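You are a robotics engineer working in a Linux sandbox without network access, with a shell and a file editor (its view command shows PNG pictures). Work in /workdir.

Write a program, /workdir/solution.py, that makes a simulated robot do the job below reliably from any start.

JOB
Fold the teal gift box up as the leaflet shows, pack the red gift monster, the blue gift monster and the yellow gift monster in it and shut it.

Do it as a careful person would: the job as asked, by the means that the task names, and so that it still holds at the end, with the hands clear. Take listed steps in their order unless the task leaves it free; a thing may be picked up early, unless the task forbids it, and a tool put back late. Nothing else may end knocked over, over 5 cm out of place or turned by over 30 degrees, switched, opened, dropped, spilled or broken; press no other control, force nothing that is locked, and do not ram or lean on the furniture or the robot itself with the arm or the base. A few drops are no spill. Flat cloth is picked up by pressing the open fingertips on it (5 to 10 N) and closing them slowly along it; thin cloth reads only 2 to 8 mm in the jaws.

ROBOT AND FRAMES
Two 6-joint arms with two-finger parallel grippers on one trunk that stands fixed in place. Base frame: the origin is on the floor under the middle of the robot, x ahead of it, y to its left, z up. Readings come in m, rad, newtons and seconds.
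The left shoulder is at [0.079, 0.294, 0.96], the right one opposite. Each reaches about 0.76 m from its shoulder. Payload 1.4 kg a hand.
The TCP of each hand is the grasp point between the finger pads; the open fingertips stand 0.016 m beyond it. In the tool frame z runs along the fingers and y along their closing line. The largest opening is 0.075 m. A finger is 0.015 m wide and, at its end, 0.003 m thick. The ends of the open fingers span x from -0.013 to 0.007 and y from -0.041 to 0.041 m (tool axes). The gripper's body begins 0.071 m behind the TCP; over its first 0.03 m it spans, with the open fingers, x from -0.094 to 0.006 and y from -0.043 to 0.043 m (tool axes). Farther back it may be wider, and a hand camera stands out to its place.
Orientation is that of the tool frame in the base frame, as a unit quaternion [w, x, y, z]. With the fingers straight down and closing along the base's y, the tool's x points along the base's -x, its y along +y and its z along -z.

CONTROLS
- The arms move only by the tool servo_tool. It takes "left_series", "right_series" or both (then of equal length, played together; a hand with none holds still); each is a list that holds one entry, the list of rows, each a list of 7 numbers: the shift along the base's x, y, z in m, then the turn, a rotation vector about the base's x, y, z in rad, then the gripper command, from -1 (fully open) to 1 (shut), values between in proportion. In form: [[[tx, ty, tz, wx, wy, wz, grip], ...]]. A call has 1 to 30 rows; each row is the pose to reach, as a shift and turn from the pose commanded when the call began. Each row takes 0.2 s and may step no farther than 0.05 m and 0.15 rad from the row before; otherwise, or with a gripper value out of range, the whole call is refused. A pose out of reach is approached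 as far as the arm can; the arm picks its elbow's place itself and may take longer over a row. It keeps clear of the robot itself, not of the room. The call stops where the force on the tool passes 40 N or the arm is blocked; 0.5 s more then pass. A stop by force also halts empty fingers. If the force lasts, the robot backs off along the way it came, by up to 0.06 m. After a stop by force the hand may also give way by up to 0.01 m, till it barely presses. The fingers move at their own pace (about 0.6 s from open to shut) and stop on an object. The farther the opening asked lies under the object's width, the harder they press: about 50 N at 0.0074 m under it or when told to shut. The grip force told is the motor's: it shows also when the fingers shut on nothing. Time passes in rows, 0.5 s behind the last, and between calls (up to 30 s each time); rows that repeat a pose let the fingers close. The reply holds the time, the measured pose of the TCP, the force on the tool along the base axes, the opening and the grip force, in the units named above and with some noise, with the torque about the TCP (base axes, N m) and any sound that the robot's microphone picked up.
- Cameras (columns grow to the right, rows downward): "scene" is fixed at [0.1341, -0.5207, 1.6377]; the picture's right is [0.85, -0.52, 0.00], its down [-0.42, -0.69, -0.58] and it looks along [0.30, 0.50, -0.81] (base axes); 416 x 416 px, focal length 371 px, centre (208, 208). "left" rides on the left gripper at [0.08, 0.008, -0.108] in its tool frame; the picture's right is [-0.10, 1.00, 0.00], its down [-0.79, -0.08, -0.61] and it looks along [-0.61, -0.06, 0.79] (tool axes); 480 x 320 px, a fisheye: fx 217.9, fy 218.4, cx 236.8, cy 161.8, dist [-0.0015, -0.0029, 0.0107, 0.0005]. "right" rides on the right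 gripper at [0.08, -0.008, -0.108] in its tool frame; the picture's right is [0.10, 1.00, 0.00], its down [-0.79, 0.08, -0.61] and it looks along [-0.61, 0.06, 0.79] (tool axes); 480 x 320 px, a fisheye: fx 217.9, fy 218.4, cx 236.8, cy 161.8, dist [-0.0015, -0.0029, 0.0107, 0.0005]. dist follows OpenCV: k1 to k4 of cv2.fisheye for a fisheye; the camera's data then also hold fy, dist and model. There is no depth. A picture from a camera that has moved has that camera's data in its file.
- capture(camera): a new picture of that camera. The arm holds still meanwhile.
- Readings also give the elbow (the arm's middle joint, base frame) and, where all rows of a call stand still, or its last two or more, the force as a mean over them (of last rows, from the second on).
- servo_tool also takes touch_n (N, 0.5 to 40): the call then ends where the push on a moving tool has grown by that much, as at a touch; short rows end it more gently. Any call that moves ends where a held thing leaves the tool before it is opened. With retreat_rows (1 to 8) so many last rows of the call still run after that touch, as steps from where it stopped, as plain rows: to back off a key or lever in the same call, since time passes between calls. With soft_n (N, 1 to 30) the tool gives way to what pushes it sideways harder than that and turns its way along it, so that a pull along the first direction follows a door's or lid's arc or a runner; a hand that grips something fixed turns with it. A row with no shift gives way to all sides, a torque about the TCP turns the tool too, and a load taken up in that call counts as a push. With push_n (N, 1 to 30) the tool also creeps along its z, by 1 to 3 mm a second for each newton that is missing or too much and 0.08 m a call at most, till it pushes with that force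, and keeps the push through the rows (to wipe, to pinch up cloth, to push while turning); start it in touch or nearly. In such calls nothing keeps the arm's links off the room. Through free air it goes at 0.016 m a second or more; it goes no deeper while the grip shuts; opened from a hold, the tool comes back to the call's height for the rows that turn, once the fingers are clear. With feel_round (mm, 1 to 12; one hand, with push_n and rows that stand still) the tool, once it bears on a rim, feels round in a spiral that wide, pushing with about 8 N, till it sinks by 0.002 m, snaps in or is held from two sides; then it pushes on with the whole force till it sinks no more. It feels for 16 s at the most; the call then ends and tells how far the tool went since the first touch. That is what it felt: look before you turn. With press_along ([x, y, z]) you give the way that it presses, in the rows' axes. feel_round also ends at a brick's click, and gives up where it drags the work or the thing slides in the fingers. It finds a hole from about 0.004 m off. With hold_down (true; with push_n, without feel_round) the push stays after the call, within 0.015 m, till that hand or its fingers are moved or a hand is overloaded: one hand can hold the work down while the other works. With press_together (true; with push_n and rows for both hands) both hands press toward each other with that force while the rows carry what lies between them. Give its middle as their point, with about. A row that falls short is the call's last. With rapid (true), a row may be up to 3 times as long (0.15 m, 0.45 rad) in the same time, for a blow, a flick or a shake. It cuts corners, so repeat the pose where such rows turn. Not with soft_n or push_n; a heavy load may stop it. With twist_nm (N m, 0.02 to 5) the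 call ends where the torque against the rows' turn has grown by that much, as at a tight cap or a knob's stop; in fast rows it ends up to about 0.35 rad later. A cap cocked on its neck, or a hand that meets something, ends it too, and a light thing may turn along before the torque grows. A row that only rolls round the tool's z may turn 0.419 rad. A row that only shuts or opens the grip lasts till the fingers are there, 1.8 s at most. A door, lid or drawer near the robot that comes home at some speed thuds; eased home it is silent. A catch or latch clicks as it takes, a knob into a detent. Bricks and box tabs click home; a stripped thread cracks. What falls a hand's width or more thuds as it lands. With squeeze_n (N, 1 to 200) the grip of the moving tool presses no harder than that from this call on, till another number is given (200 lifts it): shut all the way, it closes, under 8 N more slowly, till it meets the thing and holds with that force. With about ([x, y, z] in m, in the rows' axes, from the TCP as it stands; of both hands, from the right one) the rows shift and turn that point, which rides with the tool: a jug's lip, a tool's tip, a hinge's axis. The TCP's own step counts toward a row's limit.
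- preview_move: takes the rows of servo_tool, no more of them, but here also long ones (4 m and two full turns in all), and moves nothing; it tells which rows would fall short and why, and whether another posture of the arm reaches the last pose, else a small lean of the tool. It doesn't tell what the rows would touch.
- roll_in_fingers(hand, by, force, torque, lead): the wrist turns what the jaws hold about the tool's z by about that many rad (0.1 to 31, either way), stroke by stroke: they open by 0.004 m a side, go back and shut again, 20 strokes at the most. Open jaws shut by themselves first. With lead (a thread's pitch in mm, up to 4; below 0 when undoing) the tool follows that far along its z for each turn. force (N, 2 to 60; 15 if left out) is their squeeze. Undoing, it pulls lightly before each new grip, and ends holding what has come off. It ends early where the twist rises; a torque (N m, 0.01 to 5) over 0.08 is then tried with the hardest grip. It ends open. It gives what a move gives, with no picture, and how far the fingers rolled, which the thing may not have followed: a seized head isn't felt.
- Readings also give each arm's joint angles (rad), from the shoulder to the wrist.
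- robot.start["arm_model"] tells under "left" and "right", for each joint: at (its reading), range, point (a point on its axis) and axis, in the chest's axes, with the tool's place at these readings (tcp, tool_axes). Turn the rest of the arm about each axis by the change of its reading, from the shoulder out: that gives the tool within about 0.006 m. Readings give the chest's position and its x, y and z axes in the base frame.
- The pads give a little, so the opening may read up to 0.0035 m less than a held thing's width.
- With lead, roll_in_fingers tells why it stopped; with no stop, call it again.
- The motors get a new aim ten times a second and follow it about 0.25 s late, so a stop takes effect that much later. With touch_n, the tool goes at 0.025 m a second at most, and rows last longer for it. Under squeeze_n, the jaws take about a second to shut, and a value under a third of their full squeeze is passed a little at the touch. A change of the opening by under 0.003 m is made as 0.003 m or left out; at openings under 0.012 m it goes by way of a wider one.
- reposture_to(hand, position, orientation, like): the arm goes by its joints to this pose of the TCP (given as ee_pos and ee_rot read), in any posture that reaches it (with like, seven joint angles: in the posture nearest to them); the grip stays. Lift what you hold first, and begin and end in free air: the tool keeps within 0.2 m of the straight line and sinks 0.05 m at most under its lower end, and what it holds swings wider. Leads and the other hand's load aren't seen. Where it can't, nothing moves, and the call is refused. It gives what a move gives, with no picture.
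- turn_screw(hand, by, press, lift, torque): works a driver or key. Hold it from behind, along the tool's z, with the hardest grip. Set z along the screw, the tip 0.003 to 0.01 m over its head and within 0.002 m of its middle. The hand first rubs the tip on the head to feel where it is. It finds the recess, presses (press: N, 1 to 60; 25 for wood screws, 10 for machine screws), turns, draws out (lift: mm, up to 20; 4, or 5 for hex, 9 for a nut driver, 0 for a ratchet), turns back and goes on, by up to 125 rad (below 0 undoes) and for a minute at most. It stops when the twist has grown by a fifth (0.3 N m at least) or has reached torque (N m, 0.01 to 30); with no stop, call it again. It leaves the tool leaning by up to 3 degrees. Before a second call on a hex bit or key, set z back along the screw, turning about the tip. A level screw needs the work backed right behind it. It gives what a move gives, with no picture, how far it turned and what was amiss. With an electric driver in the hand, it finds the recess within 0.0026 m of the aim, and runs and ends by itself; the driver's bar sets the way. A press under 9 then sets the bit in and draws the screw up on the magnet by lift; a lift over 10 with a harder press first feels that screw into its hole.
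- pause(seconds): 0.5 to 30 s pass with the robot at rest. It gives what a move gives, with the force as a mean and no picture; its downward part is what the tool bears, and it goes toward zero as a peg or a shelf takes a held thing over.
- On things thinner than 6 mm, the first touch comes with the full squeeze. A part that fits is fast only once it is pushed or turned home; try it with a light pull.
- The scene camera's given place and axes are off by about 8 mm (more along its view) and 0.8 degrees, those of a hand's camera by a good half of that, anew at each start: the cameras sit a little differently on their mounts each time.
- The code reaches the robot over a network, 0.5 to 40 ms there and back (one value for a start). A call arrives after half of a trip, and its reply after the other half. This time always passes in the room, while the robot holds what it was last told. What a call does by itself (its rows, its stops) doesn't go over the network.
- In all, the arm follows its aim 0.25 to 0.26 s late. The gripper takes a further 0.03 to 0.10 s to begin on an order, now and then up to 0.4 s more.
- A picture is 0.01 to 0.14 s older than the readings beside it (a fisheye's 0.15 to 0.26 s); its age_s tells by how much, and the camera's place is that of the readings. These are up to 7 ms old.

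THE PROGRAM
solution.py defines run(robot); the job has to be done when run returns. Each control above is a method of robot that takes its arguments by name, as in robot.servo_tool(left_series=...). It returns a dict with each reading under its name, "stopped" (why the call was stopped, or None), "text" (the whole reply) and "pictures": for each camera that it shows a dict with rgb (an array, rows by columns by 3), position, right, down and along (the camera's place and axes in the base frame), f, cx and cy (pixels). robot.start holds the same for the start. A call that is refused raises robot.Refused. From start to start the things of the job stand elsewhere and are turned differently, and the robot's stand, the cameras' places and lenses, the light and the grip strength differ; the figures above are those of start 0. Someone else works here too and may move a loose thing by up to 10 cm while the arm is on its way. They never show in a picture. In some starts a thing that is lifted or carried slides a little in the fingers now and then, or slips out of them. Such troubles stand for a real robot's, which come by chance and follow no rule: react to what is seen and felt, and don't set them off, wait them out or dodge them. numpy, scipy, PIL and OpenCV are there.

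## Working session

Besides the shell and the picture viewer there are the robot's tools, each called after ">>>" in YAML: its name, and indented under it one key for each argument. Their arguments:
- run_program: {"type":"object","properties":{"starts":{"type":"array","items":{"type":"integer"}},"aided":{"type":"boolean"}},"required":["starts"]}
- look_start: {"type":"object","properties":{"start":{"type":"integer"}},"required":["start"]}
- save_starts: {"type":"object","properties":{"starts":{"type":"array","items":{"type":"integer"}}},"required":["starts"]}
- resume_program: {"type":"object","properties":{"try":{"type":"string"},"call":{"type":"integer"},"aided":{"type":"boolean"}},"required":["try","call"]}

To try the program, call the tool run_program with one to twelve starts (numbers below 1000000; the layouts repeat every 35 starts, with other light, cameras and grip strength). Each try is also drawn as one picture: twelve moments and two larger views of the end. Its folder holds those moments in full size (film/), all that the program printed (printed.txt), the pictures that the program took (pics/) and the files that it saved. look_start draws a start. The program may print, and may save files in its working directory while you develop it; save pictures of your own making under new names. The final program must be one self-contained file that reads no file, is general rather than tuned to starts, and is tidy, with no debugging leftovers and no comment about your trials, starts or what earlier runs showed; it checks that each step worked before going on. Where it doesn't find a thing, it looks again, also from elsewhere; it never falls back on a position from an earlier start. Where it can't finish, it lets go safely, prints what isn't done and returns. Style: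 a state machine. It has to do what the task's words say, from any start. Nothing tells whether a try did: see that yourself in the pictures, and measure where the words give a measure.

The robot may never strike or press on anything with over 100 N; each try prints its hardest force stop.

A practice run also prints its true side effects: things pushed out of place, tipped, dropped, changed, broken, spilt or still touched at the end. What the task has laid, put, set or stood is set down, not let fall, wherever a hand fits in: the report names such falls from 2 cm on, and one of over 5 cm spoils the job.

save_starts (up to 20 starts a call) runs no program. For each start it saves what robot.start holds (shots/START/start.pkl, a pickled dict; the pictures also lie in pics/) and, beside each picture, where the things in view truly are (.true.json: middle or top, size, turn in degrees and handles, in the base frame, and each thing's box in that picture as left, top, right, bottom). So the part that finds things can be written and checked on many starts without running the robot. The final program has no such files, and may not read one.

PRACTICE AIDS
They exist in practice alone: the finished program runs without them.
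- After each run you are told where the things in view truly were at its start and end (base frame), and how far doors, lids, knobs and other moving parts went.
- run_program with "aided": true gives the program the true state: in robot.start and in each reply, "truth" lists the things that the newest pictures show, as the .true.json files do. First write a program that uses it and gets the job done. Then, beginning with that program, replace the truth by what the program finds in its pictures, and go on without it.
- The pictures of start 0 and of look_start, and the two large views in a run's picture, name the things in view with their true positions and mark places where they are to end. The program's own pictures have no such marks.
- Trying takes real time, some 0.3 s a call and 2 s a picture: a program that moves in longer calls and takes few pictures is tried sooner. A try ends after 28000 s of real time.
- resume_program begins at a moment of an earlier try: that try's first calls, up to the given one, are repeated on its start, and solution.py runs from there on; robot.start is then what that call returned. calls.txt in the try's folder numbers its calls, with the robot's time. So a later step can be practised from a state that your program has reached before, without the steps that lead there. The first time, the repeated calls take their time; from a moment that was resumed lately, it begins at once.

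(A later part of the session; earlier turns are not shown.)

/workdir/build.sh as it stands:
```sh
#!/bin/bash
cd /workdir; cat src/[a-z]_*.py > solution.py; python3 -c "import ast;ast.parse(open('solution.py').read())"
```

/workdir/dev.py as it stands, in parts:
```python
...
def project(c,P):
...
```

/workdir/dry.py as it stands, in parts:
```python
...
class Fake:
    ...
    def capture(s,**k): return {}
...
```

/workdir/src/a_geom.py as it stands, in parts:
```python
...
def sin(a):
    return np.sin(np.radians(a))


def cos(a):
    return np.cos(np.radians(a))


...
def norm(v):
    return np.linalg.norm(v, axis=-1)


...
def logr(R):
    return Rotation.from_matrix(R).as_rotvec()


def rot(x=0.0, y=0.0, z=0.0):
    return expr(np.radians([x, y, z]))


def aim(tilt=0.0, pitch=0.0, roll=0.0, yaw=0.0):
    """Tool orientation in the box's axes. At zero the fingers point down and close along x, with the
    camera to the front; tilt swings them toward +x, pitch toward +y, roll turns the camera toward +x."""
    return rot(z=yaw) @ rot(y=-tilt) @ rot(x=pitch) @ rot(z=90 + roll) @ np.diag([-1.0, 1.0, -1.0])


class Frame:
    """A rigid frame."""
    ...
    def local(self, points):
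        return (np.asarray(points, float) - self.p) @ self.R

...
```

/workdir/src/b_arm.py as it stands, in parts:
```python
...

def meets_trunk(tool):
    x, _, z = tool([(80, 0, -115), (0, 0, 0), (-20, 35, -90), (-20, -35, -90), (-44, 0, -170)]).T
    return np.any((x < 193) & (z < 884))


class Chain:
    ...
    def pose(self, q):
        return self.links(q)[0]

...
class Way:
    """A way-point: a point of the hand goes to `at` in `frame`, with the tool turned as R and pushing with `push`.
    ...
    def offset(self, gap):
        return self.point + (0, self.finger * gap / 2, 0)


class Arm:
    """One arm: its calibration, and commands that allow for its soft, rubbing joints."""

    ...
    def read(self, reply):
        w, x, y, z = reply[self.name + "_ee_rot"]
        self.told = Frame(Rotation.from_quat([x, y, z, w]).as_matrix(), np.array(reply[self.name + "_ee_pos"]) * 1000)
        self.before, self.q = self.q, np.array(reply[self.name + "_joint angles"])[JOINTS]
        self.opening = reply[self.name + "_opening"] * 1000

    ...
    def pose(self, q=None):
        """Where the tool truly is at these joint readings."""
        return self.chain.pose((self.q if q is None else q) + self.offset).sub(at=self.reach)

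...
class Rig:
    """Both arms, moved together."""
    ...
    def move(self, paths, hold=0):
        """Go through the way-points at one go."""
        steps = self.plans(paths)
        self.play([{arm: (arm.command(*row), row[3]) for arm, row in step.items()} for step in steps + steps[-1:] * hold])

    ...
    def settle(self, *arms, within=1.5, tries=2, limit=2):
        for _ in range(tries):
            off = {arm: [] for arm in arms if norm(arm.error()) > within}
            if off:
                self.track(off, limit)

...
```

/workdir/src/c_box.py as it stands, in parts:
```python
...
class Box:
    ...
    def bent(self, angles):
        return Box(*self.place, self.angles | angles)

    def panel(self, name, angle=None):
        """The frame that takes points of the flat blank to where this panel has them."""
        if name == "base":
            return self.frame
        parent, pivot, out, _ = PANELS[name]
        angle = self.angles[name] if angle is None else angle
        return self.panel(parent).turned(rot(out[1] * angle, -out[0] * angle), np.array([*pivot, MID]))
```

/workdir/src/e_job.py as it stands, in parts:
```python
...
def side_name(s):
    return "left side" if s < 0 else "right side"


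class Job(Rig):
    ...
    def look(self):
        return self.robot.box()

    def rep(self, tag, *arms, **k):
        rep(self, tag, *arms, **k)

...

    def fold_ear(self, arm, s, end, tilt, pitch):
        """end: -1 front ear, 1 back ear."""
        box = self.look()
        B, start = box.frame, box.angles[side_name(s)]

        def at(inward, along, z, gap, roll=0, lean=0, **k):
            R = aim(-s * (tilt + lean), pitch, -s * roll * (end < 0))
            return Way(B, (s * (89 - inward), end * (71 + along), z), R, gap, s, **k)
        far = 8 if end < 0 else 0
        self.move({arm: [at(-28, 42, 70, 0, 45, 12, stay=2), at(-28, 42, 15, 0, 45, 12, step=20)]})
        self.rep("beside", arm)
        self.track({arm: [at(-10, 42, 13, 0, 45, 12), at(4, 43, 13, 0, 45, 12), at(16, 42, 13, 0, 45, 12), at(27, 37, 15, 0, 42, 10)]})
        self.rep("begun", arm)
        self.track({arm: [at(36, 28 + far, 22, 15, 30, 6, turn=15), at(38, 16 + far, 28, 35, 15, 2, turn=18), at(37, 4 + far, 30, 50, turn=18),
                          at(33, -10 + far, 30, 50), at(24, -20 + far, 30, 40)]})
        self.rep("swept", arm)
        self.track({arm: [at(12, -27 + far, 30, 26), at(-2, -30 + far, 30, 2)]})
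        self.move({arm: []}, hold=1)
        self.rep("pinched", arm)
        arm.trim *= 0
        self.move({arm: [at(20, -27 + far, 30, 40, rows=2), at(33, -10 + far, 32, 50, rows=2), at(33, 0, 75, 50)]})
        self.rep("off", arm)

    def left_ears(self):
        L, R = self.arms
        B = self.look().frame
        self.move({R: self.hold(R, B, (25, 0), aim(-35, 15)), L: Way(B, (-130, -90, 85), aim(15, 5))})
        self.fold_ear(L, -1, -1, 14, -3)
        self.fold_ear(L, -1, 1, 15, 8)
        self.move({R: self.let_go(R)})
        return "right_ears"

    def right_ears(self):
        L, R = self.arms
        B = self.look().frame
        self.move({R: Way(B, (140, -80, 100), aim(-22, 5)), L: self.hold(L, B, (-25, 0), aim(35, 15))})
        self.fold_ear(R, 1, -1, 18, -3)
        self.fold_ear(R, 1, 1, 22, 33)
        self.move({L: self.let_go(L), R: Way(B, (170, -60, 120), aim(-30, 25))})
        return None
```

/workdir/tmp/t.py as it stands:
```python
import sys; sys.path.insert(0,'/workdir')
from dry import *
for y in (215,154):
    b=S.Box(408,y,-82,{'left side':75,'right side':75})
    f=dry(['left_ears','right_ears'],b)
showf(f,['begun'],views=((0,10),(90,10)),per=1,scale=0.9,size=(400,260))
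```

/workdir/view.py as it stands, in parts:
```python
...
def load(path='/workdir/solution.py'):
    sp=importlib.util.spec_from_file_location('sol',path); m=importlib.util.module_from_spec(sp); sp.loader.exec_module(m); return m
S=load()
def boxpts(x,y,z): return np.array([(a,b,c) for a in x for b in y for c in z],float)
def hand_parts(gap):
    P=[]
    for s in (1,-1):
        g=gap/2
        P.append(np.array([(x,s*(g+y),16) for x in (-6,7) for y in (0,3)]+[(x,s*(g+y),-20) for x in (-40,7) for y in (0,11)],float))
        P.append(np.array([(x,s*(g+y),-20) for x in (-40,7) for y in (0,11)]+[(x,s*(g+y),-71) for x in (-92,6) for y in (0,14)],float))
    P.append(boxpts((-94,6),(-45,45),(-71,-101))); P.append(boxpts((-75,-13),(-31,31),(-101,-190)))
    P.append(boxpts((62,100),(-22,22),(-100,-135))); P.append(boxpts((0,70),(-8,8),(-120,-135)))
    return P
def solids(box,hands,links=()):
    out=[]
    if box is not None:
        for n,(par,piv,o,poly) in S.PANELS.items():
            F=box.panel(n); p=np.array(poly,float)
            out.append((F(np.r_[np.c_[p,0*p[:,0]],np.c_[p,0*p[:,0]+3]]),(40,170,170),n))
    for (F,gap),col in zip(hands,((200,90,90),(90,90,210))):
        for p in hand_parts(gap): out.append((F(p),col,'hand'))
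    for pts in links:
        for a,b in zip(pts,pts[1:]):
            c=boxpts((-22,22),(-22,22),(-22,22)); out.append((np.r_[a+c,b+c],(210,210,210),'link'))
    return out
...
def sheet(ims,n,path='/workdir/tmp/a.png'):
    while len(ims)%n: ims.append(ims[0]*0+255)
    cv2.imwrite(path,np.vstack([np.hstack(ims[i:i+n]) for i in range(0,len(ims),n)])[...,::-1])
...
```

View /workdir/tmp/a.png

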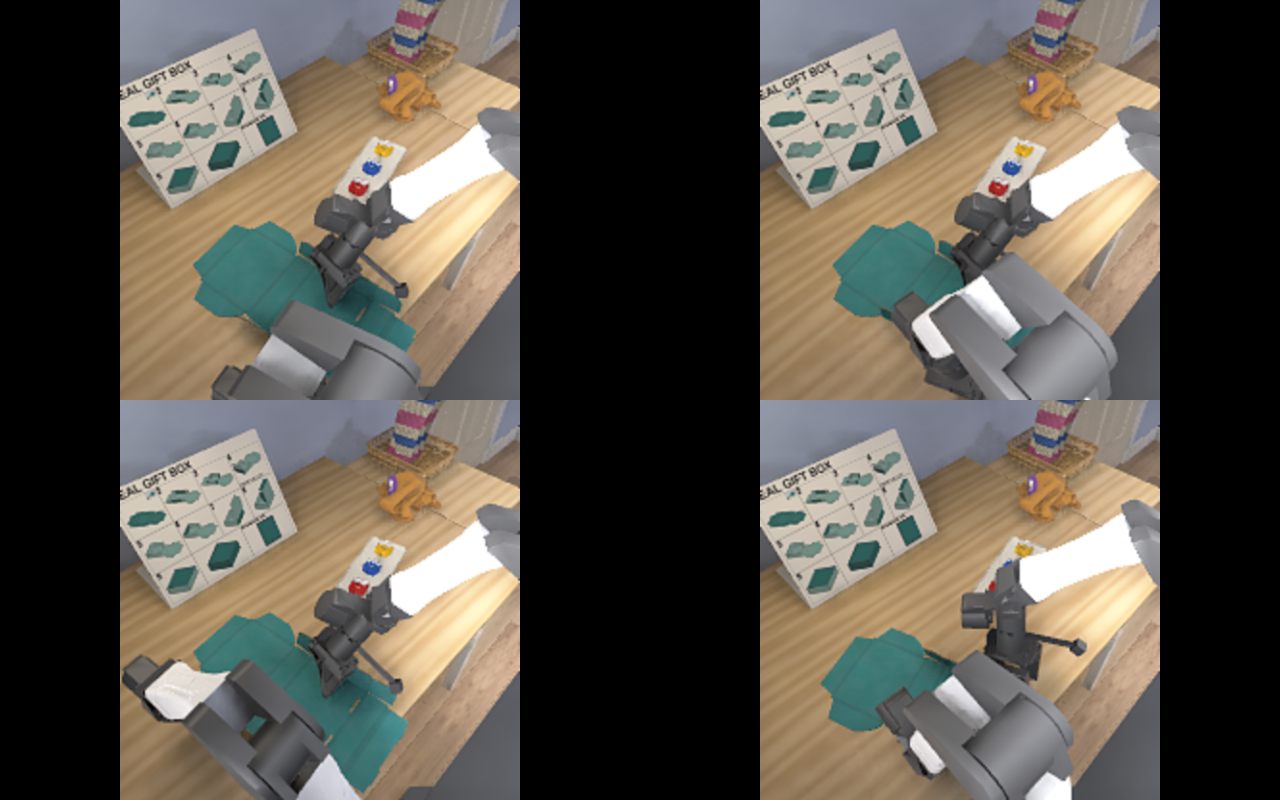

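```bash
cd /workdir; cat src/a_geom.py src/b_arm.py > solution.py; cat >> solution.py <<'EOF'
import sys,pickle
def run(robot):
    sys.stdout=open('out.txt','w',buffering=1)
    g=Rig(robot); out=[]; L,R=g.arms
    L.offset = np.array([-11.4, 10.9, -1.6, 4.2, 2.1, -11.]) * 1e-3
    R.offset = np.array([-21.9, 13.9, -5.9, 12.2, -31.7, 14.2]) * 1e-3
    B=Frame(rot(z=-90),(400,100,830))
    try:
      g.move({R:Way(B,(95,60,50),aim(-75,0,0),75),L:Way(B,(-20,0,0),aim(),75)},hold=2)
      for roll,gap in ((0,75),(0,0),(45,0),(90,0),(90,75),(-90,0),(-45,0),(-90,40)):
        g.move({L:Way(B,(-20,0,0),aim(0,0,roll),gap)},hold=3); g.settle(L)
        r=robot.capture(camera='right')
        out.append(dict(pic=r['pictures']['right'],L=(L.pose().R,L.pose().p),R=(R.pose().R,R.pose().p),told=(R.told.R,R.told.p),gap=L.opening))
    finally: pickle.dump(out,open('prev.pkl','wb'))
EOF
```

```text
(no output)
```

>>> run_program:
  starts: [13]

```text
start 13: the program ran to its end; ended at 33 s after 28 calls; force stops 0; side effects: none; picture: runs/027_start13/film.png
truly, at the start (base frame, m): teal gift box middle [0.441, 0.059, 0.741], turned -70.0 degrees; gift monster middle [0.573, -0.158, 0.76], turned -166.0 degrees; teal gift box inside top [0.442, 0.059, 0.743], turned -70.0 degrees; gift monster middle [0.593, -0.237, 0.759], turned -166.0 degrees; gift monster middle [0.613, -0.314, 0.76], turned -166.0 degrees; teal gift box inner wall middle [0.296, 0.005, 0.741], turned to -0.0 degrees (shut 90.0, open 0.0); teal gift box wall top middle [0.322, 0.015, 0.741], turned to -0.0 degrees (shut 90.0, open 0.0); teal gift box left front ear middle [0.308, 0.131, 0.741], turned to -0.0 degrees (shut 90.0, open 0.0); teal gift box front wall middle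 [0.348, 0.025, 0.741], turned to -0.0 degrees (shut 90.0, open 0.0); teal gift box right front ear middle [0.386, -0.082, 0.741], turned to -0.0 degrees (shut 90.0, open 0.0); teal gift box left side middle [0.401, 0.165, 0.741], turned to 0.0 degrees (shut 90.0, open 0.0); teal gift box right side middle [0.48, -0.048, 0.741], turned to 0.0 degrees (shut 90.0, open 0.0); gift tray middle [0.593, -0.236, 0.745], turned -166.0 degrees; teal gift box left back ear middle [0.494, 0.199, 0.741], turned to 0.0 degrees (shut 90.0, open 0.0); teal gift box back wall middle [0.533, 0.093, 0.741], turned to -0.0 degrees (shut 90.0, open 0.0); teal gift box right back ear middle [0.572, -0.014, 0.741], turned to 0.0 degrees (shut 90.0, open 0.0)
truly, at the end (base frame, m): teal gift box middle [0.441, 0.059, 0.741], turned -70.0 degrees; gift monster middle [0.573, -0.158, 0.76], turned -166.0 degrees; teal gift box inside top [0.442, 0.059, 0.743], turned -70.0 degrees; gift monster middle [0.613, -0.314, 0.76], turned -166.0 degrees; teal gift box left side middle [0.401, 0.165, 0.741], turned to 0.0 degrees (shut 90.0, open 0.0); teal gift box left front ear middle [0.308, 0.131, 0.741], turned to -0.0 degrees (shut 90.0, open 0.0); teal gift box right side middle [0.48, -0.048, 0.741], turned to 0.0 degrees (shut 90.0, open 0.0); teal gift box front wall middle [0.348, 0.025, 0.741], turned to -0.0 degrees (shut 90.0, open 0.0); teal gift box left back ear middle [0.494, 0.199, 0.741], turned to 0.0 degrees (shut 90.0, open 0.0); teal gift box wall top middle [0.322, 0.015, 0.741], turned to -0.0 degrees (shut 90.0, open 0.0); teal gift box right front ear middle [0.386, -0.082, 0.741], turned to -0.0 degrees (shut 90.0, open 0.0); teal gift box back wall middle [0.533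, 0.093, 0.741], turned to -0.0 degrees (shut 90.0, open 0.0); teal gift box right back ear middle [0.572, -0.014, 0.741], turned to 0.0 degrees (shut 90.0, open 0.0); teal gift box inner wall middle [0.296, 0.005, 0.741], turned to -0.0 degrees (shut 90.0, open 0.0); teal gift box left lid wing middle [0.588, 0.223, 0.741], turned to 0.0 degrees (shut 90.0, open 0.0); teal gift box lid middle [0.621, 0.125, 0.741], turned to 0.0 degrees (shut 90.0, open 0.0)
truly, parts that move: teal gift box inner wall turns from 90 (shut) to 0 (open) degrees: -0 at the start, -0 to -0 on the way, -0 at the end; teal gift box wall top turns from 90 (shut) to 0 (open) degrees: -0 at the start, -0 to -0 on the way, -0 at the end; teal gift box left front ear turns from 90 (shut) to 0 (open) degrees: -0 at the start, -0 to -0 on the way, -0 at the end; teal gift box front wall turns from 90 (shut) to 0 (open) degrees: -0 at the start, -0 to -0 on the way, -0 at the end; teal gift box right front ear turns from 90 (shut) to 0 (open) degrees: -0 at the start, -0 to -0 on the way, -0 at the end; teal gift box left side turns from 90 (shut) to 0 (open) degrees: 0 at the start, 0 to 0 on the way, 0 at the end; teal gift box right side turns from 90 (shut) to 0 (open) degrees: 0 at the start, 0 to 0 on the way, 0 at the end; teal gift box left back ear turns from 90 (shut) to 0 (open) degrees: 0 at the start, 0 to 0 on the way, 0 at the end
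```

```bash
cd /workdir; ./build.sh; cat > tmp/hand.py <<'EOF'
import sys; sys.path.insert(0,'/workdir')
from view import *
import dev
D=pickle.load(open('runs/027_start13/prev.pkl','rb')); ims=[]
for d in D:
    c=dict(d['pic']); c={k:(np.array(v) if isinstance(v,list) else v) for k,v in c.items()}
    T,R,L=[S.Frame(*d[k]) for k in ('told','R','L')]
    c['position']=R(T.local(c['position']*1000))
    for k in ('right','down','along'): c[k]=R.R@T.R.T@c[k]
    tip=L((0,0,16)); fw=tip+(0,0,50)-c['position']; fw/=np.linalg.norm(fw); rt=np.cross(fw,[0,0,1]); rt/=np.linalg.norm(rt); up=np.cross(rt,fw)
    u,v=np.meshgrid(np.arange(-110,110,0.7),np.arange(130,-90,-0.7)); P=tip+(0,0,50)+u[...,None]*rt+v[...,None]*up
    uv=dev.project(c,P).astype(np.float32); im=cv2.remap(c['rgb'],uv[...,0],uv[...,1],cv2.INTER_CUBIC)
    im=(255*(im/255)**0.6).astype(np.uint8); dist=np.linalg.norm(tip+(0,0,50)-c['position'])
    for p in hand_parts(d['gap']):
        w=L(p)-c['position']; q=np.c_[w@rt,w@up]/(w@fw)[:,None]*dist; q=np.c_[(q[:,0]+110)/0.7,(130-q[:,1])/0.7]
        cv2.polylines(im,[cv2.convexHull(q.astype(np.int32))],True,(255,0,0),1)
    ims.append(im)
print(fw,dist)
sheet(ims,4)
EOF
python3 tmp/hand.py
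```

```text
[ 0.0976  0.9932 -0.0637] 239.65559457711282
```

View /workdir/tmp/a.png

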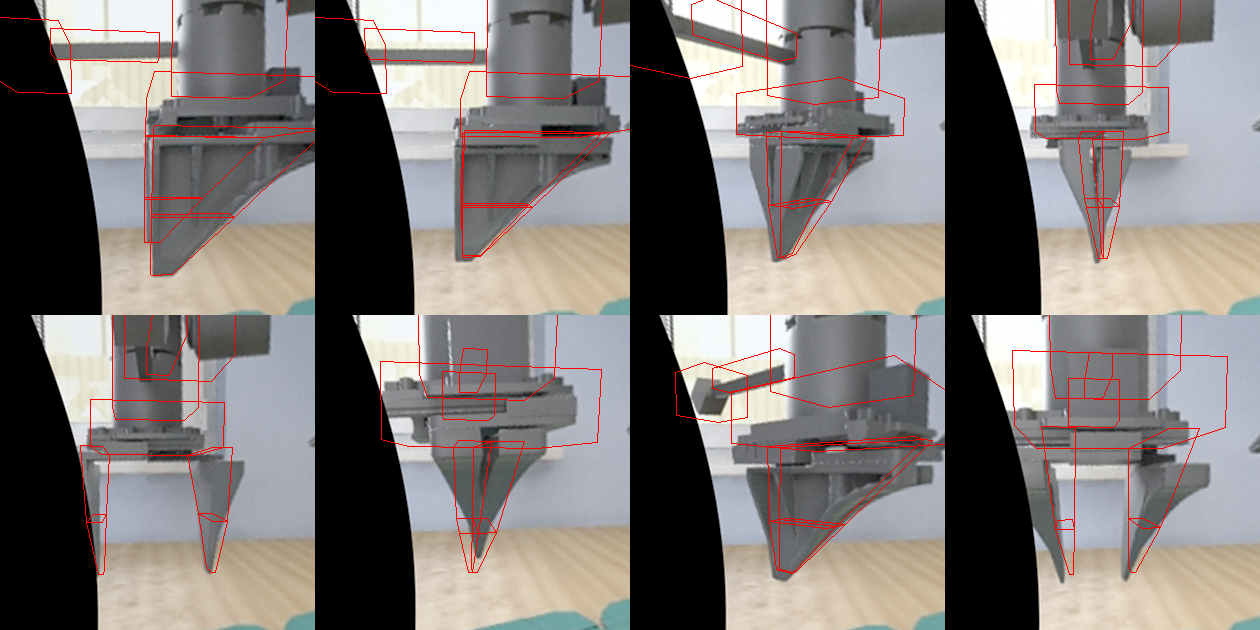

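```bash
cd /workdir; python3 - <<'EOF'
s=open('view.py').read()
a=s.index('def hand_parts'); b=s.index('def solids')
s=s[:a]+'''def hand_parts(gap):
    P=[]
    for s in (1,-1):
        g=gap/2
        P.append(np.array([(x,s*(g+y),16) for x in (-6,7) for y in (0,2.5)]+[(x,s*(g+y),-20) for x in (-42,7) for y in (0,11)],float))
        P.append(np.array([(x,s*(g+y),-20) for x in (-42,7) for y in (0,11)]+[(7,s*(g+y),-62) for y in (0,22)]+[(-94,s*(g+y),-60) for y in (0,10)]+[(x,s*(g+y),-71) for x in (-94,7) for y in (0,14)],float))
    P.append(boxpts((-94,6),(-45,45),(-71,-90))); P.append(boxpts((-75,-13),(-31,31),(-90,-190)))
    P.append(boxpts((70,96),(-18,18),(-102,-128))); P.append(boxpts((-10,75),(-6,6),(-117,-129)))
    return P
'''+s[b:]
open('view.py','w').write(s)
s=open('src/e_job.py').read()
a=s.index('    def fold_ear'); b=s.index('    def left_ears')
s=s[:a]+'''    def fold_ear(self, arm, s, end, tilt, pitch):
        """end: -1 front ear, 1 back ear."""
        box = self.look()
        B, side = box.frame, side_name(s)
        ear, start = side[:-4] + ("front ear" if end < 0 else "back ear"), box.angles[side]
        R, flank, t = aim(-s * tilt, pitch), -28 if end < 0 else 7, 44

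        def at(angle, lean, gap, off=0, high=0, force=0, **k):
            F = box.bent({side: lean}).panel(ear, angle)
            p = F((s * (89 + 45), end * (71 + t), -off - 8 * max(0, cos(angle))))
            push = force * F.R[:, 2] @ B.R * (angle < 100, 1, 0)
            return Way(B, B.local(p) + (0, 0, high), R, gap, s, push, (flank, 0, -6), **k)
        self.move({arm: [at(0, start, 50, 18, 45, stay=2), at(0, start, 50, 18, step=20, stay=1)]})
        self.rep("beside", arm)
        self.move({arm: [at(0, start, 50, 3, rows=2), at(6, 83, 50, force=0.8), at(15, 87, 50, force=1.5), at(30, 87, 52, force=1.5), at(45, 86, 54, force=1.5),
                         at(60, 85, 56, force=1.5)]})
        self.rep("begun", arm)
        self.move({arm: [at(75, 82, 58, force=1.6), at(90, 79, 58, force=1.7), at(105, 76, 54, force=1.8), at(120, 75, 46, force=2), at(135, 75, 36, force=2.1)]})
        self.rep("swept", arm)
        self.move({arm: [at(150, 75, 26, force=2.3), at(163, 75, 15, force=2.5), at(175, 75, 2, rows=2)]}, hold=2)
        self.rep("pinched", arm)
        self.move({arm: [at(150, 75, 30), at(130, 75, 44), at(110, 75, 54), at(90, 75, 58), at(75, 75, 58, stay=1), at(75, 75, 58, high=45)]})
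        self.rep("off", arm)

'''+s[b:]
s=s.replace("self.fold_ear(L, -1, -1, 14, -3)","self.fold_ear(L, -1, -1, 14, -6)").replace("self.fold_ear(R, 1, -1, 18, -3)","self.fold_ear(R, 1, -1, 16, -6)")
open('src/e_job.py','w').write(s)
EOF
./build.sh; python3 tmp/t.py
```

```text
time 51.6
time 50.800000000000004
```

>>> resume_program:
  try: "021_start13"
  call: 30
  aided: true

```text
start 13: the program ran to its end; ended at 119 s after 24 calls; force stops 0; side effects: none; picture: runs/028_start13/film.png
truly, at the start (base frame, m): teal gift box middle [0.441, 0.059, 0.741], turned -70.0 degrees; gift monster middle [0.573, -0.158, 0.76], turned -166.0 degrees; teal gift box inside top [0.442, 0.059, 0.743], turned -70.0 degrees; gift monster middle [0.593, -0.237, 0.759], turned -166.0 degrees; gift monster middle [0.613, -0.314, 0.76], turned -166.0 degrees; teal gift box inner wall middle [0.296, 0.005, 0.741], turned to -0.0 degrees (shut 90.0, open 0.0); teal gift box wall top middle [0.322, 0.015, 0.741], turned to -0.0 degrees (shut 90.0, open 0.0); teal gift box left front ear middle [0.308, 0.131, 0.741], turned to -0.0 degrees (shut 90.0, open 0.0); teal gift box front wall middle [0.348, 0.025, 0.741], turned to -0.0 degrees (shut 90.0, open 0.0); teal gift box right front ear middle [0.386, -0.082, 0.741], turned to -0.0 degrees (shut 90.0, open 0.0); teal gift box left side middle [0.401, 0.165, 0.741], turned to 0.0 degrees (shut 90.0, open 0.0); teal gift box right side middle [0.48, -0.048, 0.741], turned to 0.0 degrees (shut 90.0, open 0.0); gift tray middle [0.593, -0.236, 0.745], turned -166.0 degrees; teal gift box left back ear middle [0.494, 0.199, 0.741], turned to 0.0 degrees (shut 90.0, open 0.0); teal gift box back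 wall middle [0.533, 0.093, 0.741], turned to -0.0 degrees (shut 90.0, open 0.0); teal gift box right back ear middle [0.572, -0.014, 0.741], turned to 0.0 degrees (shut 90.0, open 0.0)
truly, at the end (base frame, m): teal gift box middle [0.415, 0.152, 0.741], turned -79.0 degrees; gift monster middle [0.573, -0.158, 0.76], turned -166.0 degrees; teal gift box inside top [0.417, 0.152, 0.743], turned -79.0 degrees; gift monster middle [0.593, -0.237, 0.759], turned -166.0 degrees; gift monster middle [0.613, -0.314, 0.76], turned -166.0 degrees; teal gift box left side middle [0.397, 0.248, 0.765], turned to 70.4 degrees (shut 90.0, open 0.0); teal gift box left back ear middle [0.471, 0.235, 0.774], turned to 91.1 degrees (shut 90.0, open 0.0); teal gift box right front ear middle [0.343, 0.063, 0.773], turned to 56.2 degrees (shut 90.0, open 0.0); teal gift box left front ear middle [0.301, 0.224, 0.767], turned to 12.3 degrees (shut 90.0, open 0.0); teal gift box front wall middle [0.318, 0.134, 0.742], turned to 0.0 degrees (shut 90.0, open 0.0); teal gift box right back ear middle [0.496, 0.094, 0.774], turned to 93.0 degrees (shut 90.0, open 0.0); teal gift box back wall middle [0.512, 0.17, 0.742], turned to 0.0 degrees (shut 90.0, open 0.0); teal gift box right side middle [0.433, 0.056, 0.765], turned to 70.2 degrees (shut 90.0, open 0.0); teal gift box wall top middle [0.291, 0.129, 0.742], turned to -0.0 degrees (shut 90.0, open 0.0); teal gift box inner wall middle [0.264, 0.124, 0.742], turned to -0.0 degrees (shut 90.0, open 0.0); teal gift box lid middle [0.604, 0.187, 0.742], turned to -0.1 degrees (shut 90.0, open 0.0)
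truly, parts that move: teal gift box inner wall turns from 90 (shut) to 0 (open) degrees: -0 at the start, -0 to -0 on the way, -0 at the end; teal gift box wall top turns from 90 (shut) to 0 (open) degrees: -0 at the start, -0 to -0 on the way, -0 at the end; teal gift box left front ear turns from 90 (shut) to 0 (open) degrees: -0 at the start, -7 to 51.7 on the way, 12.3 at the end; teal gift box front wall turns from 90 (shut) to 0 (open) degrees: -0 at the start, -0 to 0.2 on the way, 0 at the end; teal gift box right front ear turns from 90 (shut) to 0 (open) degrees: -0 at the start, -6 to 117.3 on the way, 56.2 at the end; teal gift box left side turns from 90 (shut) to 0 (open) degrees: 0 at the start, 0 to 85.2 on the way, 70.4 at the end; teal gift box right side turns from 90 (shut) to 0 (open) degrees: 0 at the start, 0 to 88.2 on the way, 70.2 at the end; teal gift box left back ear turns from 90 (shut) to 0 (open) degrees: 0 at the start, -7 to 172.1 on the way, 91.1 at the end
```

```bash
cd /workdir; cat runs/$(ls runs | tail -1)/out.txt
```

```text
resume (0.0, '/workdir/runs/021_start13/ck_30_66.40.pkl')
drift [np.float64(0.0), np.float64(0.0)]
== left_ears after call 30 t=66.4
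 32 beside: L tip(-147 -149 11) err(-0 -3 -2) F(-0 0 2) g50.2 | box [409 155 741] -81 t0 LS=74 LFE=-7 LBE=-7 RS=75 RFE=-6 RBE=-6
 33 begun: L tip(-76 -126 26) err(4 2 2) F(0 1 -3) g56.1 | box [409 155 741] -81 t0 LS=82 LFE=52 LBE=-7 RS=75 RFE=-6 RBE=-6
 34 swept: L tip(-81 -87 29) err(0 -13 -1) F(-1 3 2) g36.0 | box [410 155 741] -82 t0 LS=79 LFE=22 LBE=-7 RS=75 RFE=-6 RBE=-6
 35 pinched: L tip(-98 -86 26) err(-7 -24 -1) F(1 3 3) g2.3 | box [411 155 741] -82 t0 LS=78 LBE=-7 RS=75 RFE=-6 RBE=-6
 36 off: L tip(-82 -114 77) err(-0 5 1) F(1 -1 -1) g57.8 | box [411 155 741] -82 t0 LS=75 LFE=12 LBE=-7 RS=75 RFE=-6 RBE=-6
 37 beside: L tip(-145 122 7) err(1 -2 -4) F(0 0 -1) g51.8 | box [411 155 741] -82 t0 LS=75 LFE=12 LBE=-7 RS=75 RFE=-6 RBE=-6
 38 begun: L tip(-81 99 17) err(-2 -8 -4) F(1 -0 -1) g55.4 | box [411 155 741] -82 t0 LS=85 LFE=12 LBE=66 RS=75 RFE=-6 RBE=-6
 39 swept: L tip(-85 40 26) err(-4 -10 -2) F(1 -0 -1) g35.6 | box [411 155 741] -82 t0 LS=72 LFE=12 LBE=139 RS=75 RFE=-6 RBE=-6
 40 pinched: L tip(-96 40 24) err(-5 2 -2) F(1 -0 1) g7.3 | box [411 155 741] -82 t0 LS=77 LFE=12 LBE=172 RS=75 RFE=-6 RBE=-6
 41 off: L tip(-82 101 74) err(1 5 1) F(-0 -1 2) g58.1 | box [411 155 741] -82 t0 LS=70 LFE=12? LBE=91 RS=75 RFE=-6 RBE=-6
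== right_ears after call 42 t=91.7
 44 beside: R tip(148 -150 11) err(2 -5 -1) F(0 1 2) g50.2 | box [411 154 741] -82 t0 LS=70 LFE=12 LBE=91 RS=75 RFE=-6 RBE=-6
 45 begun: R tip(75 -125 24) err(-4 2 1) F(0 1 1) g55.8 | box [411 154 741] -82 t0 LS=70 LFE=12 LBE=91 RS=88 RFE=47 RBE=-6
 46 swept: R tip(63 -99 38) err(-12 -18 7) F(3 4 1) g36.6 | box [416 153 741] -79 t0 LS=70 LFE=12 LBE=91 RS=86 RFE=67 RBE=-6
 47 pinched: R tip(71 -79 41) err(-14 -11 13) F(2 2 -3) g1.3 | box [416 153 741] -79 t0 LS=70 LFE=12 LBE=91 RS=82 RFE=117 RBE=-6
 48 off: R tip(72 -119 79) err(-3 5 4) F(0 -1 -1) g57.8 | box [416 153 741] -79 t0 LS=70 LFE=12 LBE=91 RS=59 RFE=56 RBE=-4
 49 beside: R tip(155 131 12) err(1 -1 9) F(-2 4 -4) g51.5 | box [416 153 741] -79 t0 LS=70 LFE=12 LBE=91 RS=59 RFE=56 RBE=-4
 50 begun: R tip(72 112 28) err(-6 -3 2) F(-1 0 -2) g54.5 | box [416 153 741] -79 t0 LS=70 LFE=12 LBE=91 RS=84 RFE=56 RBE=60
 51 swept: R tip(81 62 37) err(2 1 4) F(-1 -0 -2) g35.6 | box [415 152 741] -80 t0 LS=70 LFE=12 LBE=91 RS=85 RFE=56 RBE=136
 52 pinched: R tip(99 55 35) err(9 8 2) F(-1 -2 2) g5.9 | box [415 152 741] -79 t0 LS=70 LFE=12 LBE=91 RS=69 RFE=56 RBE=172
 53 off: R tip(79 110 89) err(-2 5 12) F(-1 1 -2) g57.4 | box [415 152 741] -79 t0 LS=70 LFE=12 LBE=91 RS=70 RFE=56 RBE=93
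== END None after call 54 t=118.8 box [415 152 741] -79 t0 LS=70 LFE=12 LBE=91 RS=70 RFE=56 RBE=93
```

```bash
cd /workdir; cat src/a_geom.py src/b_arm.py > solution.py; cat >> solution.py <<'EOF'
import sys,pickle,re
def run(robot):
    sys.stdout=open('out.txt','w',buffering=1)
    g=Rig(robot); a=g.left
    for t,p,r in ((15,10,0),(15,25,0),(15,35,0),(20,25,45),(15,40,20)):
        R=rot(z=-90)@aim(t,p,r); o=[]
        for cx in (120,150,170,180,186,192):
            rows=[]
            for z in np.arange(930,810,-5):
                rows.append([*((np.array([cx,230,z])-R@[80,0,-115]-a.sent.p)/1000).tolist(),*logr(R@a.sent.R.T).tolist(),-1.0])
            rep=robot.preview_move(left_series=[rows]); m=re.search(r'row (\d+): ([^;]*); short by ([\d.]+) m and ([\d.]+)',rep['text'])
            o.append((cx,m and (930-5*(int(m[1])-1)+float(m[3])*1000,m[2][-6:])))
        print(t,p,r,o)
EOF
```

```text
(no output)
```

>>> run_program:
  starts: [13]
  aided: true

```text
start 13: the program ran to its end; ended at 1 s after 30 calls; force stops 0; side effects: none; picture: runs/029_start13/film.png
truly, at the start (base frame, m): teal gift box middle [0.441, 0.059, 0.741], turned -70.0 degrees; gift monster middle [0.573, -0.158, 0.76], turned -166.0 degrees; teal gift box inside top [0.442, 0.059, 0.743], turned -70.0 degrees; gift monster middle [0.593, -0.237, 0.759], turned -166.0 degrees; gift monster middle [0.613, -0.314, 0.76], turned -166.0 degrees; teal gift box inner wall middle [0.296, 0.005, 0.741], turned to -0.0 degrees (shut 90.0, open 0.0); teal gift box wall top middle [0.322, 0.015, 0.741], turned to -0.0 degrees (shut 90.0, open 0.0); teal gift box left front ear middle [0.308, 0.131, 0.741], turned to -0.0 degrees (shut 90.0, open 0.0);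 teal gift box front wall middle [0.348, 0.025, 0.741], turned to -0.0 degrees (shut 90.0, open 0.0); teal gift box right front ear middle [0.386, -0.082, 0.741], turned to -0.0 degrees (shut 90.0, open 0.0); teal gift box left side middle [0.401, 0.165, 0.741], turned to 0.0 degrees (shut 90.0, open 0.0); teal gift box right side middle [0.48, -0.048, 0.741], turned to 0.0 degrees (shut 90.0, open 0.0); gift tray middle [0.593, -0.236, 0.745], turned -166.0 degrees; teal gift box left back ear middle [0.494, 0.199, 0.741], turned to 0.0 degrees (shut 90.0, open 0.0); teal gift box back wall middle [0.533, 0.093, 0.741], turned to -0.0 degrees (shut 90.0, open 0.0); teal gift box right back ear middle [0.572, -0.014, 0.741], turned to 0.0 degrees (shut 90.0, open 0.0)
truly, at the end (base frame, m): teal gift box middle [0.441, 0.059, 0.741], turned -70.0 degrees; gift monster middle [0.573, -0.158, 0.76], turned -166.0 degrees; teal gift box inside top [0.442, 0.059, 0.743], turned -70.0 degrees; gift monster middle [0.593, -0.237, 0.759], turned -166.0 degrees; gift monster middle [0.613, -0.314, 0.76], turned -166.0 degrees; teal gift box inner wall middle [0.296, 0.005, 0.741], turned to -0.0 degrees (shut 90.0, open 0.0); teal gift box wall top middle [0.322, 0.015, 0.741], turned to -0.0 degrees (shut 90.0, open 0.0); teal gift box left front ear middle [0.308, 0.131, 0.741], turned to -0.0 degrees (shut 90.0, open 0.0); teal gift box front wall middle [0.348, 0.025, 0.741], turned to -0.0 degrees (shut 90.0, open 0.0); teal gift box right front ear middle [0.386, -0.082, 0.741], turned to -0.0 degrees (shut 90.0, open 0.0); teal gift box left side middle [0.401, 0.165, 0.741], turned to 0.0 degrees (shut 90.0, open 0.0); teal gift box right side middle [0.48, -0.048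, 0.741], turned to 0.0 degrees (shut 90.0, open 0.0); gift tray middle [0.593, -0.236, 0.745], turned -166.0 degrees; teal gift box left back ear middle [0.494, 0.199, 0.741], turned to 0.0 degrees (shut 90.0, open 0.0); teal gift box back wall middle [0.533, 0.093, 0.741], turned to -0.0 degrees (shut 90.0, open 0.0); teal gift box right back ear middle [0.572, -0.014, 0.741], turned to 0.0 degrees (shut 90.0, open 0.0)
truly, parts that move: teal gift box inner wall turns from 90 (shut) to 0 (open) degrees: -0 at the start, -0 to -0 on the way, -0 at the end; teal gift box wall top turns from 90 (shut) to 0 (open) degrees: -0 at the start, -0 to -0 on the way, -0 at the end; teal gift box left front ear turns from 90 (shut) to 0 (open) degrees: -0 at the start, -0 to -0 on the way, -0 at the end; teal gift box front wall turns from 90 (shut) to 0 (open) degrees: -0 at the start, -0 to -0 on the way, -0 at the end; teal gift box right front ear turns from 90 (shut) to 0 (open) degrees: -0 at the start, -0 to -0 on the way, -0 at the end; teal gift box left side turns from 90 (shut) to 0 (open) degrees: 0 at the start, 0 to 0 on the way, 0 at the end; teal gift box right side turns from 90 (shut) to 0 (open) degrees: 0 at the start, 0 to 0 on the way, 0 at the end; teal gift box left back ear turns from 90 (shut) to 0 (open) degrees: 0 at the start, 0 to 0 on the way, 0 at the end
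```

```bash
cd /workdir; ./build.sh; cat runs/$(ls runs | tail -1)/out.txt
```

```text
15 10 0 [(120, (882.0, 's body')), (150, (873.0, 's body')), (170, (870.0, 's body')), (180, (862.0, 's body')), (186, (854.0, 's body')), (192, None)]
15 25 0 [(120, (890.0, 's body')), (150, (873.0, 's body')), (170, (870.0, 's body')), (180, (866.0, 's body')), (186, (861.0, 's body')), (192, None)]
15 35 0 [(120, (892.0, 's body')), (150, (874.0, 's body')), (170, (871.0, 's body')), (180, (868.0, 's body')), (186, (865.0, 's body')), (192, None)]
20 25 45 [(120, (950.0, 's body')), (150, (876.0, 's body')), (170, (876.0, 's body')), (180, (873.0, 's body')), (186, (868.0, 's body')), (192, (863.0, 's body'))]
15 40 20 [(120, (901.0, 's body')), (150, (877.0, 's body')), (170, (876.0, 's body')), (180, (873.0, 's body')), (186, (871.0, 's body')), (192, None)]
```

```bash
cd /workdir; python3 - <<'EOF'
s=open('src/b_arm.py').read()
s=s.replace("(x < 193) & (z < 884)","(x < 196) & (z < 878)")
open('src/b_arm.py','w').write(s)
s=open('src/e_job.py').read()
s=s.replace('''R, flank, t = aim(-s * tilt, pitch), -28 if end < 0 else 7, 44
''','''R, flank = aim(-s * tilt, pitch), -28 if end < 0 else 7
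''').replace('''            F = box.bent({side: lean}).panel(ear, angle)
''','''            F = box.bent({side: lean}).panel(ear, angle)
            t = np.interp(angle, (25, 65, 140, 175), (43, 29, 29, 38) if end < 0 else (43, 38, 38, 40))
            gap = min(gap, t * sin(max(90, angle)) + np.interp(angle, (100, 150, 175), (14, 4, 0)))
''').replace("force * F.R[:, 2] @ B.R","force * 44 / t * F.R[:, 2] @ B.R")
s=s.replace("self.fold_ear(L, -1, -1, 14, -6)","self.fold_ear(L, -1, -1, 10, 4)").replace("self.fold_ear(R, 1, -1, 16, -6)","self.fold_ear(R, 1, -1, 12, 4)")
s=s.replace("at(0, start, 50, 18, 45, stay=2), at(0, start, 50, 18, step=20, stay=1)]","at(0, start, 30, 18, 45, stay=2), at(0, start, 30, 18, step=20, stay=1)]")
s=s.replace("at(0, start, 50, 3, rows=2), at(6, 83, 50, force=0.8), at(15, 87, 50, force=1.5), at(30, 87, 52, force=1.5), at(45, 86, 54, force=1.5)","at(0, start, 30, 3, rows=2), at(6, 83, 30, force=0.8), at(15, 87, 30, force=1.5), at(30, 87, 35, force=1.5), at(45, 86, 42, force=1.5)")
open('src/e_job.py','w').write(s)
EOF
./build.sh; python3 tmp/t.py
```

```text
left_ears after  the left hand would meet the trunk at [248. 335. 767.]
time 4.7
left_ears after  the left hand would meet the trunk at [248. 274. 767.]
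time 4.5Traceback (most recent call last):
  File "/workdir/tmp/t.py", line 6, in <module>
    showf(f,['begun'],views=((0,10),(90,10)),per=1,scale=0.9,size=(400,260))
    ~~~~~^^^^^^^^^^^^^^^^^^^^^^^^^^^^^^^^^^^^^^^^^^^^^^^^^^^^^^^^^^^^^^^^^^^
  File "/workdir/dry.py", line 29, in showf
    sheet(ims,len(views)*per)
    ~~~~~^^^^^^^^^^^^^^^^^^^^
  File "/workdir/view.py", line 47, in sheet
    cv2.imwrite(path,np.vstack([np.hstack(ims[i:i+n]) for i in range(0,len(ims),n)])[...,::-1])
                     ~~~~~~~~~^^^^^^^^^^^^^^^^^^^^^^^^^^^^^^^^^^^^^^^^^^^^^^^^^^^^^^
    return _nx.concatenate(arrs, 0, dtype=dtype, casting=casting)
           ~~~~~~~~~~~~~~~^^^^^^^^^^^^^^^^^^^^^^^^^^^^^^^^^^^^^^^
ValueError: need at least one array to concatenate
```

```bash
cd /workdir; python3 - <<'EOF'
s=open('src/e_job.py').read()
s=s.replace('''R, flank = aim(-s * tilt, pitch), -28 if end < 0 else 7
''','''flank = -28 if end < 0 else 7
''').replace('''            p = F((s * (89 + 45), end * (71 + t), -off - 8 * max(0, cos(angle))))
''','''            p = F((s * (89 + 46), end * (71 + t), -8 * max(0, cos(angle))))
            R = aim(-s * tilt, np.interp(angle, (0, 60), pitch))
''').replace("B.local(p) + (0, 0, high)","B.local(p) + (s * off, 0, high)")
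s=s.replace("self.fold_ear(L, -1, -1, 10, 4)","self.fold_ear(L, -1, -1, 10, (0, 8))").replace("self.fold_ear(R, 1, -1, 12, 4)","self.fold_ear(R, 1, -1, 12, (0, 8))")
s=s.replace("self.fold_ear(L, -1, 1, 15, 8)","self.fold_ear(L, -1, 1, 15, (8, 8))").replace("self.fold_ear(R, 1, 1, 22, 33)","self.fold_ear(R, 1, 1, 22, (33, 33))")
open('src/e_job.py','w').write(s)
EOF
./build.sh; python3 tmp/t.py
```

```text
left_ears after beside the left hand would meet the trunk at [279. 287. 776.]
time 6.800000000000001
left_ears after beside the left hand would meet the trunk at [279. 226. 776.]
time 6.6000000000000005Traceback (most recent call last):
  File "/workdir/tmp/t.py", line 6, in <module>
    showf(f,['begun'],views=((0,10),(90,10)),per=1,scale=0.9,size=(400,260))
    ~~~~~^^^^^^^^^^^^^^^^^^^^^^^^^^^^^^^^^^^^^^^^^^^^^^^^^^^^^^^^^^^^^^^^^^^
  File "/workdir/dry.py", line 29, in showf
    sheet(ims,len(views)*per)
    ~~~~~^^^^^^^^^^^^^^^^^^^^
  File "/workdir/view.py", line 47, in sheet
    cv2.imwrite(path,np.vstack([np.hstack(ims[i:i+n]) for i in range(0,len(ims),n)])[...,::-1])
                     ~~~~~~~~~^^^^^^^^^^^^^^^^^^^^^^^^^^^^^^^^^^^^^^^^^^^^^^^^^^^^^^
    return _nx.concatenate(arrs, 0, dtype=dtype, casting=casting)
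           ~~~~~~~~~~~~~~~^^^^^^^^^^^^^^^^^^^^^^^^^^^^^^^^^^^^^^^
ValueError: need at least one array to concatenate
```

```bash
cd /workdir; python3 - <<'EOF'
s=open('src/e_job.py').read()
s=s.replace('''            R = aim(-s * tilt, np.interp(angle, (0, 60), pitch))
''','')
s=s.replace('''            return Way(B, B.local(p) + (s * off, 0, high), R, gap, s, push, (flank, 0, -6), **k)
''','''            ways = [Way(B, B.local(p) + (s * off, 0, high), aim(-s * tilt, a), gap, s, push, (flank, 0, -4), **k)
                    for a in np.arange(np.interp(angle, (0, 60), pitch), -20, -2)]
            return next(way for way in ways if not meets_trunk(way.tool(), 3))
''').replace("flank = -28 if","flank = -26 if")
open('src/e_job.py','w').write(s)
s=open('src/b_arm.py').read()
s=s.replace("def meets_trunk(tool):","def meets_trunk(tool, margin=0):").replace("(x < 196) & (z < 878)","(x < 196 + margin) & (z < 878 + margin)")
s=s.replace('''        return self.point + (0, self.finger * gap / 2, 0)
''','''        return self.point + (0, self.finger * gap / 2, 0)

    def tool(self):
        return Frame(self.R, self.at - self.R @ self.offset(self.gap or 0))
''')
open('src/b_arm.py','w').write(s)
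EOF
./build.sh; python3 tmp/t.py
```

```text
time 51.2
time 50.2
```

>>> resume_program:
  try: "021_start13"
  call: 30
  aided: true

```text
start 13: the program ran to its end; ended at 119 s after 24 calls; force stops 0; side effects: none; picture: runs/030_start13/film.png
truly, at the start (base frame, m): teal gift box middle [0.441, 0.059, 0.741], turned -70.0 degrees; gift monster middle [0.573, -0.158, 0.76], turned -166.0 degrees; teal gift box inside top [0.442, 0.059, 0.743], turned -70.0 degrees; gift monster middle [0.593, -0.237, 0.759], turned -166.0 degrees; gift monster middle [0.613, -0.314, 0.76], turned -166.0 degrees; teal gift box inner wall middle [0.296, 0.005, 0.741], turned to -0.0 degrees (shut 90.0, open 0.0); teal gift box wall top middle [0.322, 0.015, 0.741], turned to -0.0 degrees (shut 90.0, open 0.0); teal gift box left front ear middle [0.308, 0.131, 0.741], turned to -0.0 degrees (shut 90.0, open 0.0); teal gift box front wall middle [0.348, 0.025, 0.741], turned to -0.0 degrees (shut 90.0, open 0.0); teal gift box right front ear middle [0.386, -0.082, 0.741], turned to -0.0 degrees (shut 90.0, open 0.0); teal gift box left side middle [0.401, 0.165, 0.741], turned to 0.0 degrees (shut 90.0, open 0.0); teal gift box right side middle [0.48, -0.048, 0.741], turned to 0.0 degrees (shut 90.0, open 0.0); gift tray middle [0.593, -0.236, 0.745], turned -166.0 degrees; teal gift box left back ear middle [0.494, 0.199, 0.741], turned to 0.0 degrees (shut 90.0, open 0.0); teal gift box back wall middle [0.533, 0.093, 0.741], turned to -0.0 degrees (shut 90.0, open 0.0); teal gift box right back ear middle [0.572, -0.014, 0.741], turned to 0.0 degrees (shut 90.0, open 0.0)
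truly, at the end (base frame, m): teal gift box middle [0.411, 0.152, 0.741], turned -82.0 degrees; gift monster middle [0.573, -0.158, 0.76], turned -166.0 degrees; teal gift box inside top [0.413, 0.152, 0.743], turned -82.0 degrees; gift monster middle [0.593, -0.237, 0.759], turned -166.0 degrees; gift monster middle [0.613, -0.314, 0.76], turned -166.0 degrees; teal gift box left side middle [0.397, 0.248, 0.765], turned to 69.8 degrees (shut 90.0, open 0.0); teal gift box left back ear middle [0.47, 0.233, 0.774], turned to 91.6 degrees (shut 90.0, open 0.0); teal gift box left front ear middle [0.31, 0.216, 0.772], turned to 45.6 degrees (shut 90.0, open 0.0); teal gift box right back ear middle [0.49, 0.092, 0.773], turned to 93.5 degrees (shut 90.0, open 0.0); teal gift box right front ear middle [0.332, 0.062, 0.771], turned to 45.1 degrees (shut 90.0, open 0.0); teal gift box front wall middle [0.314, 0.137, 0.742], turned to 0.1 degrees (shut 90.0, open 0.0); teal gift box back wall middle [0.509, 0.167, 0.742], turned to 0.0 degrees (shut 90.0, open 0.0); teal gift box right side middle [0.426, 0.056, 0.765], turned to 71.9 degrees (shut 90.0, open 0.0); teal gift box wall top middle [0.286, 0.133, 0.742], turned to -0.0 degrees (shut 90.0, open 0.0); teal gift box inner wall middle [0.259, 0.129, 0.742], turned to -0.0 degrees (shut 90.0, open 0.0); teal gift box lid middle [0.601, 0.18, 0.742], turned to -0.0 degrees (shut 90.0, open 0.0)
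truly, parts that move: teal gift box inner wall turns from 90 (shut) to 0 (open) degrees: -0 at the start, -0 to -0 on the way, -0 at the end; teal gift box wall top turns from 90 (shut) to 0 (open) degrees: -0 at the start, -0 to -0 on the way, -0 at the end; teal gift box left front ear turns from 90 (shut) to 0 (open) degrees: -0 at the start, -7 to 86.9 on the way, 45.6 at the end; teal gift box front wall turns from 90 (shut) to 0 (open) degrees: -0 at the start, -0 to 0.1 on the way, 0.1 at the end; teal gift box right front ear turns from 90 (shut) to 0 (open) degrees: -0 at the start, -6 to 84.2 on the way, 45.1 at the end; teal gift box left side turns from 90 (shut) to 0 (open) degrees: 0 at the start, 0 to 88.9 on the way, 69.8 at the end; teal gift box right side turns from 90 (shut) to 0 (open) degrees: 0 at the start, 0 to 86.6 on the way, 71.9 at the end; teal gift box left back ear turns from 90 (shut) to 0 (open) degrees: 0 at the start, -7 to 172.1 on the way, 91.6 at the end
```

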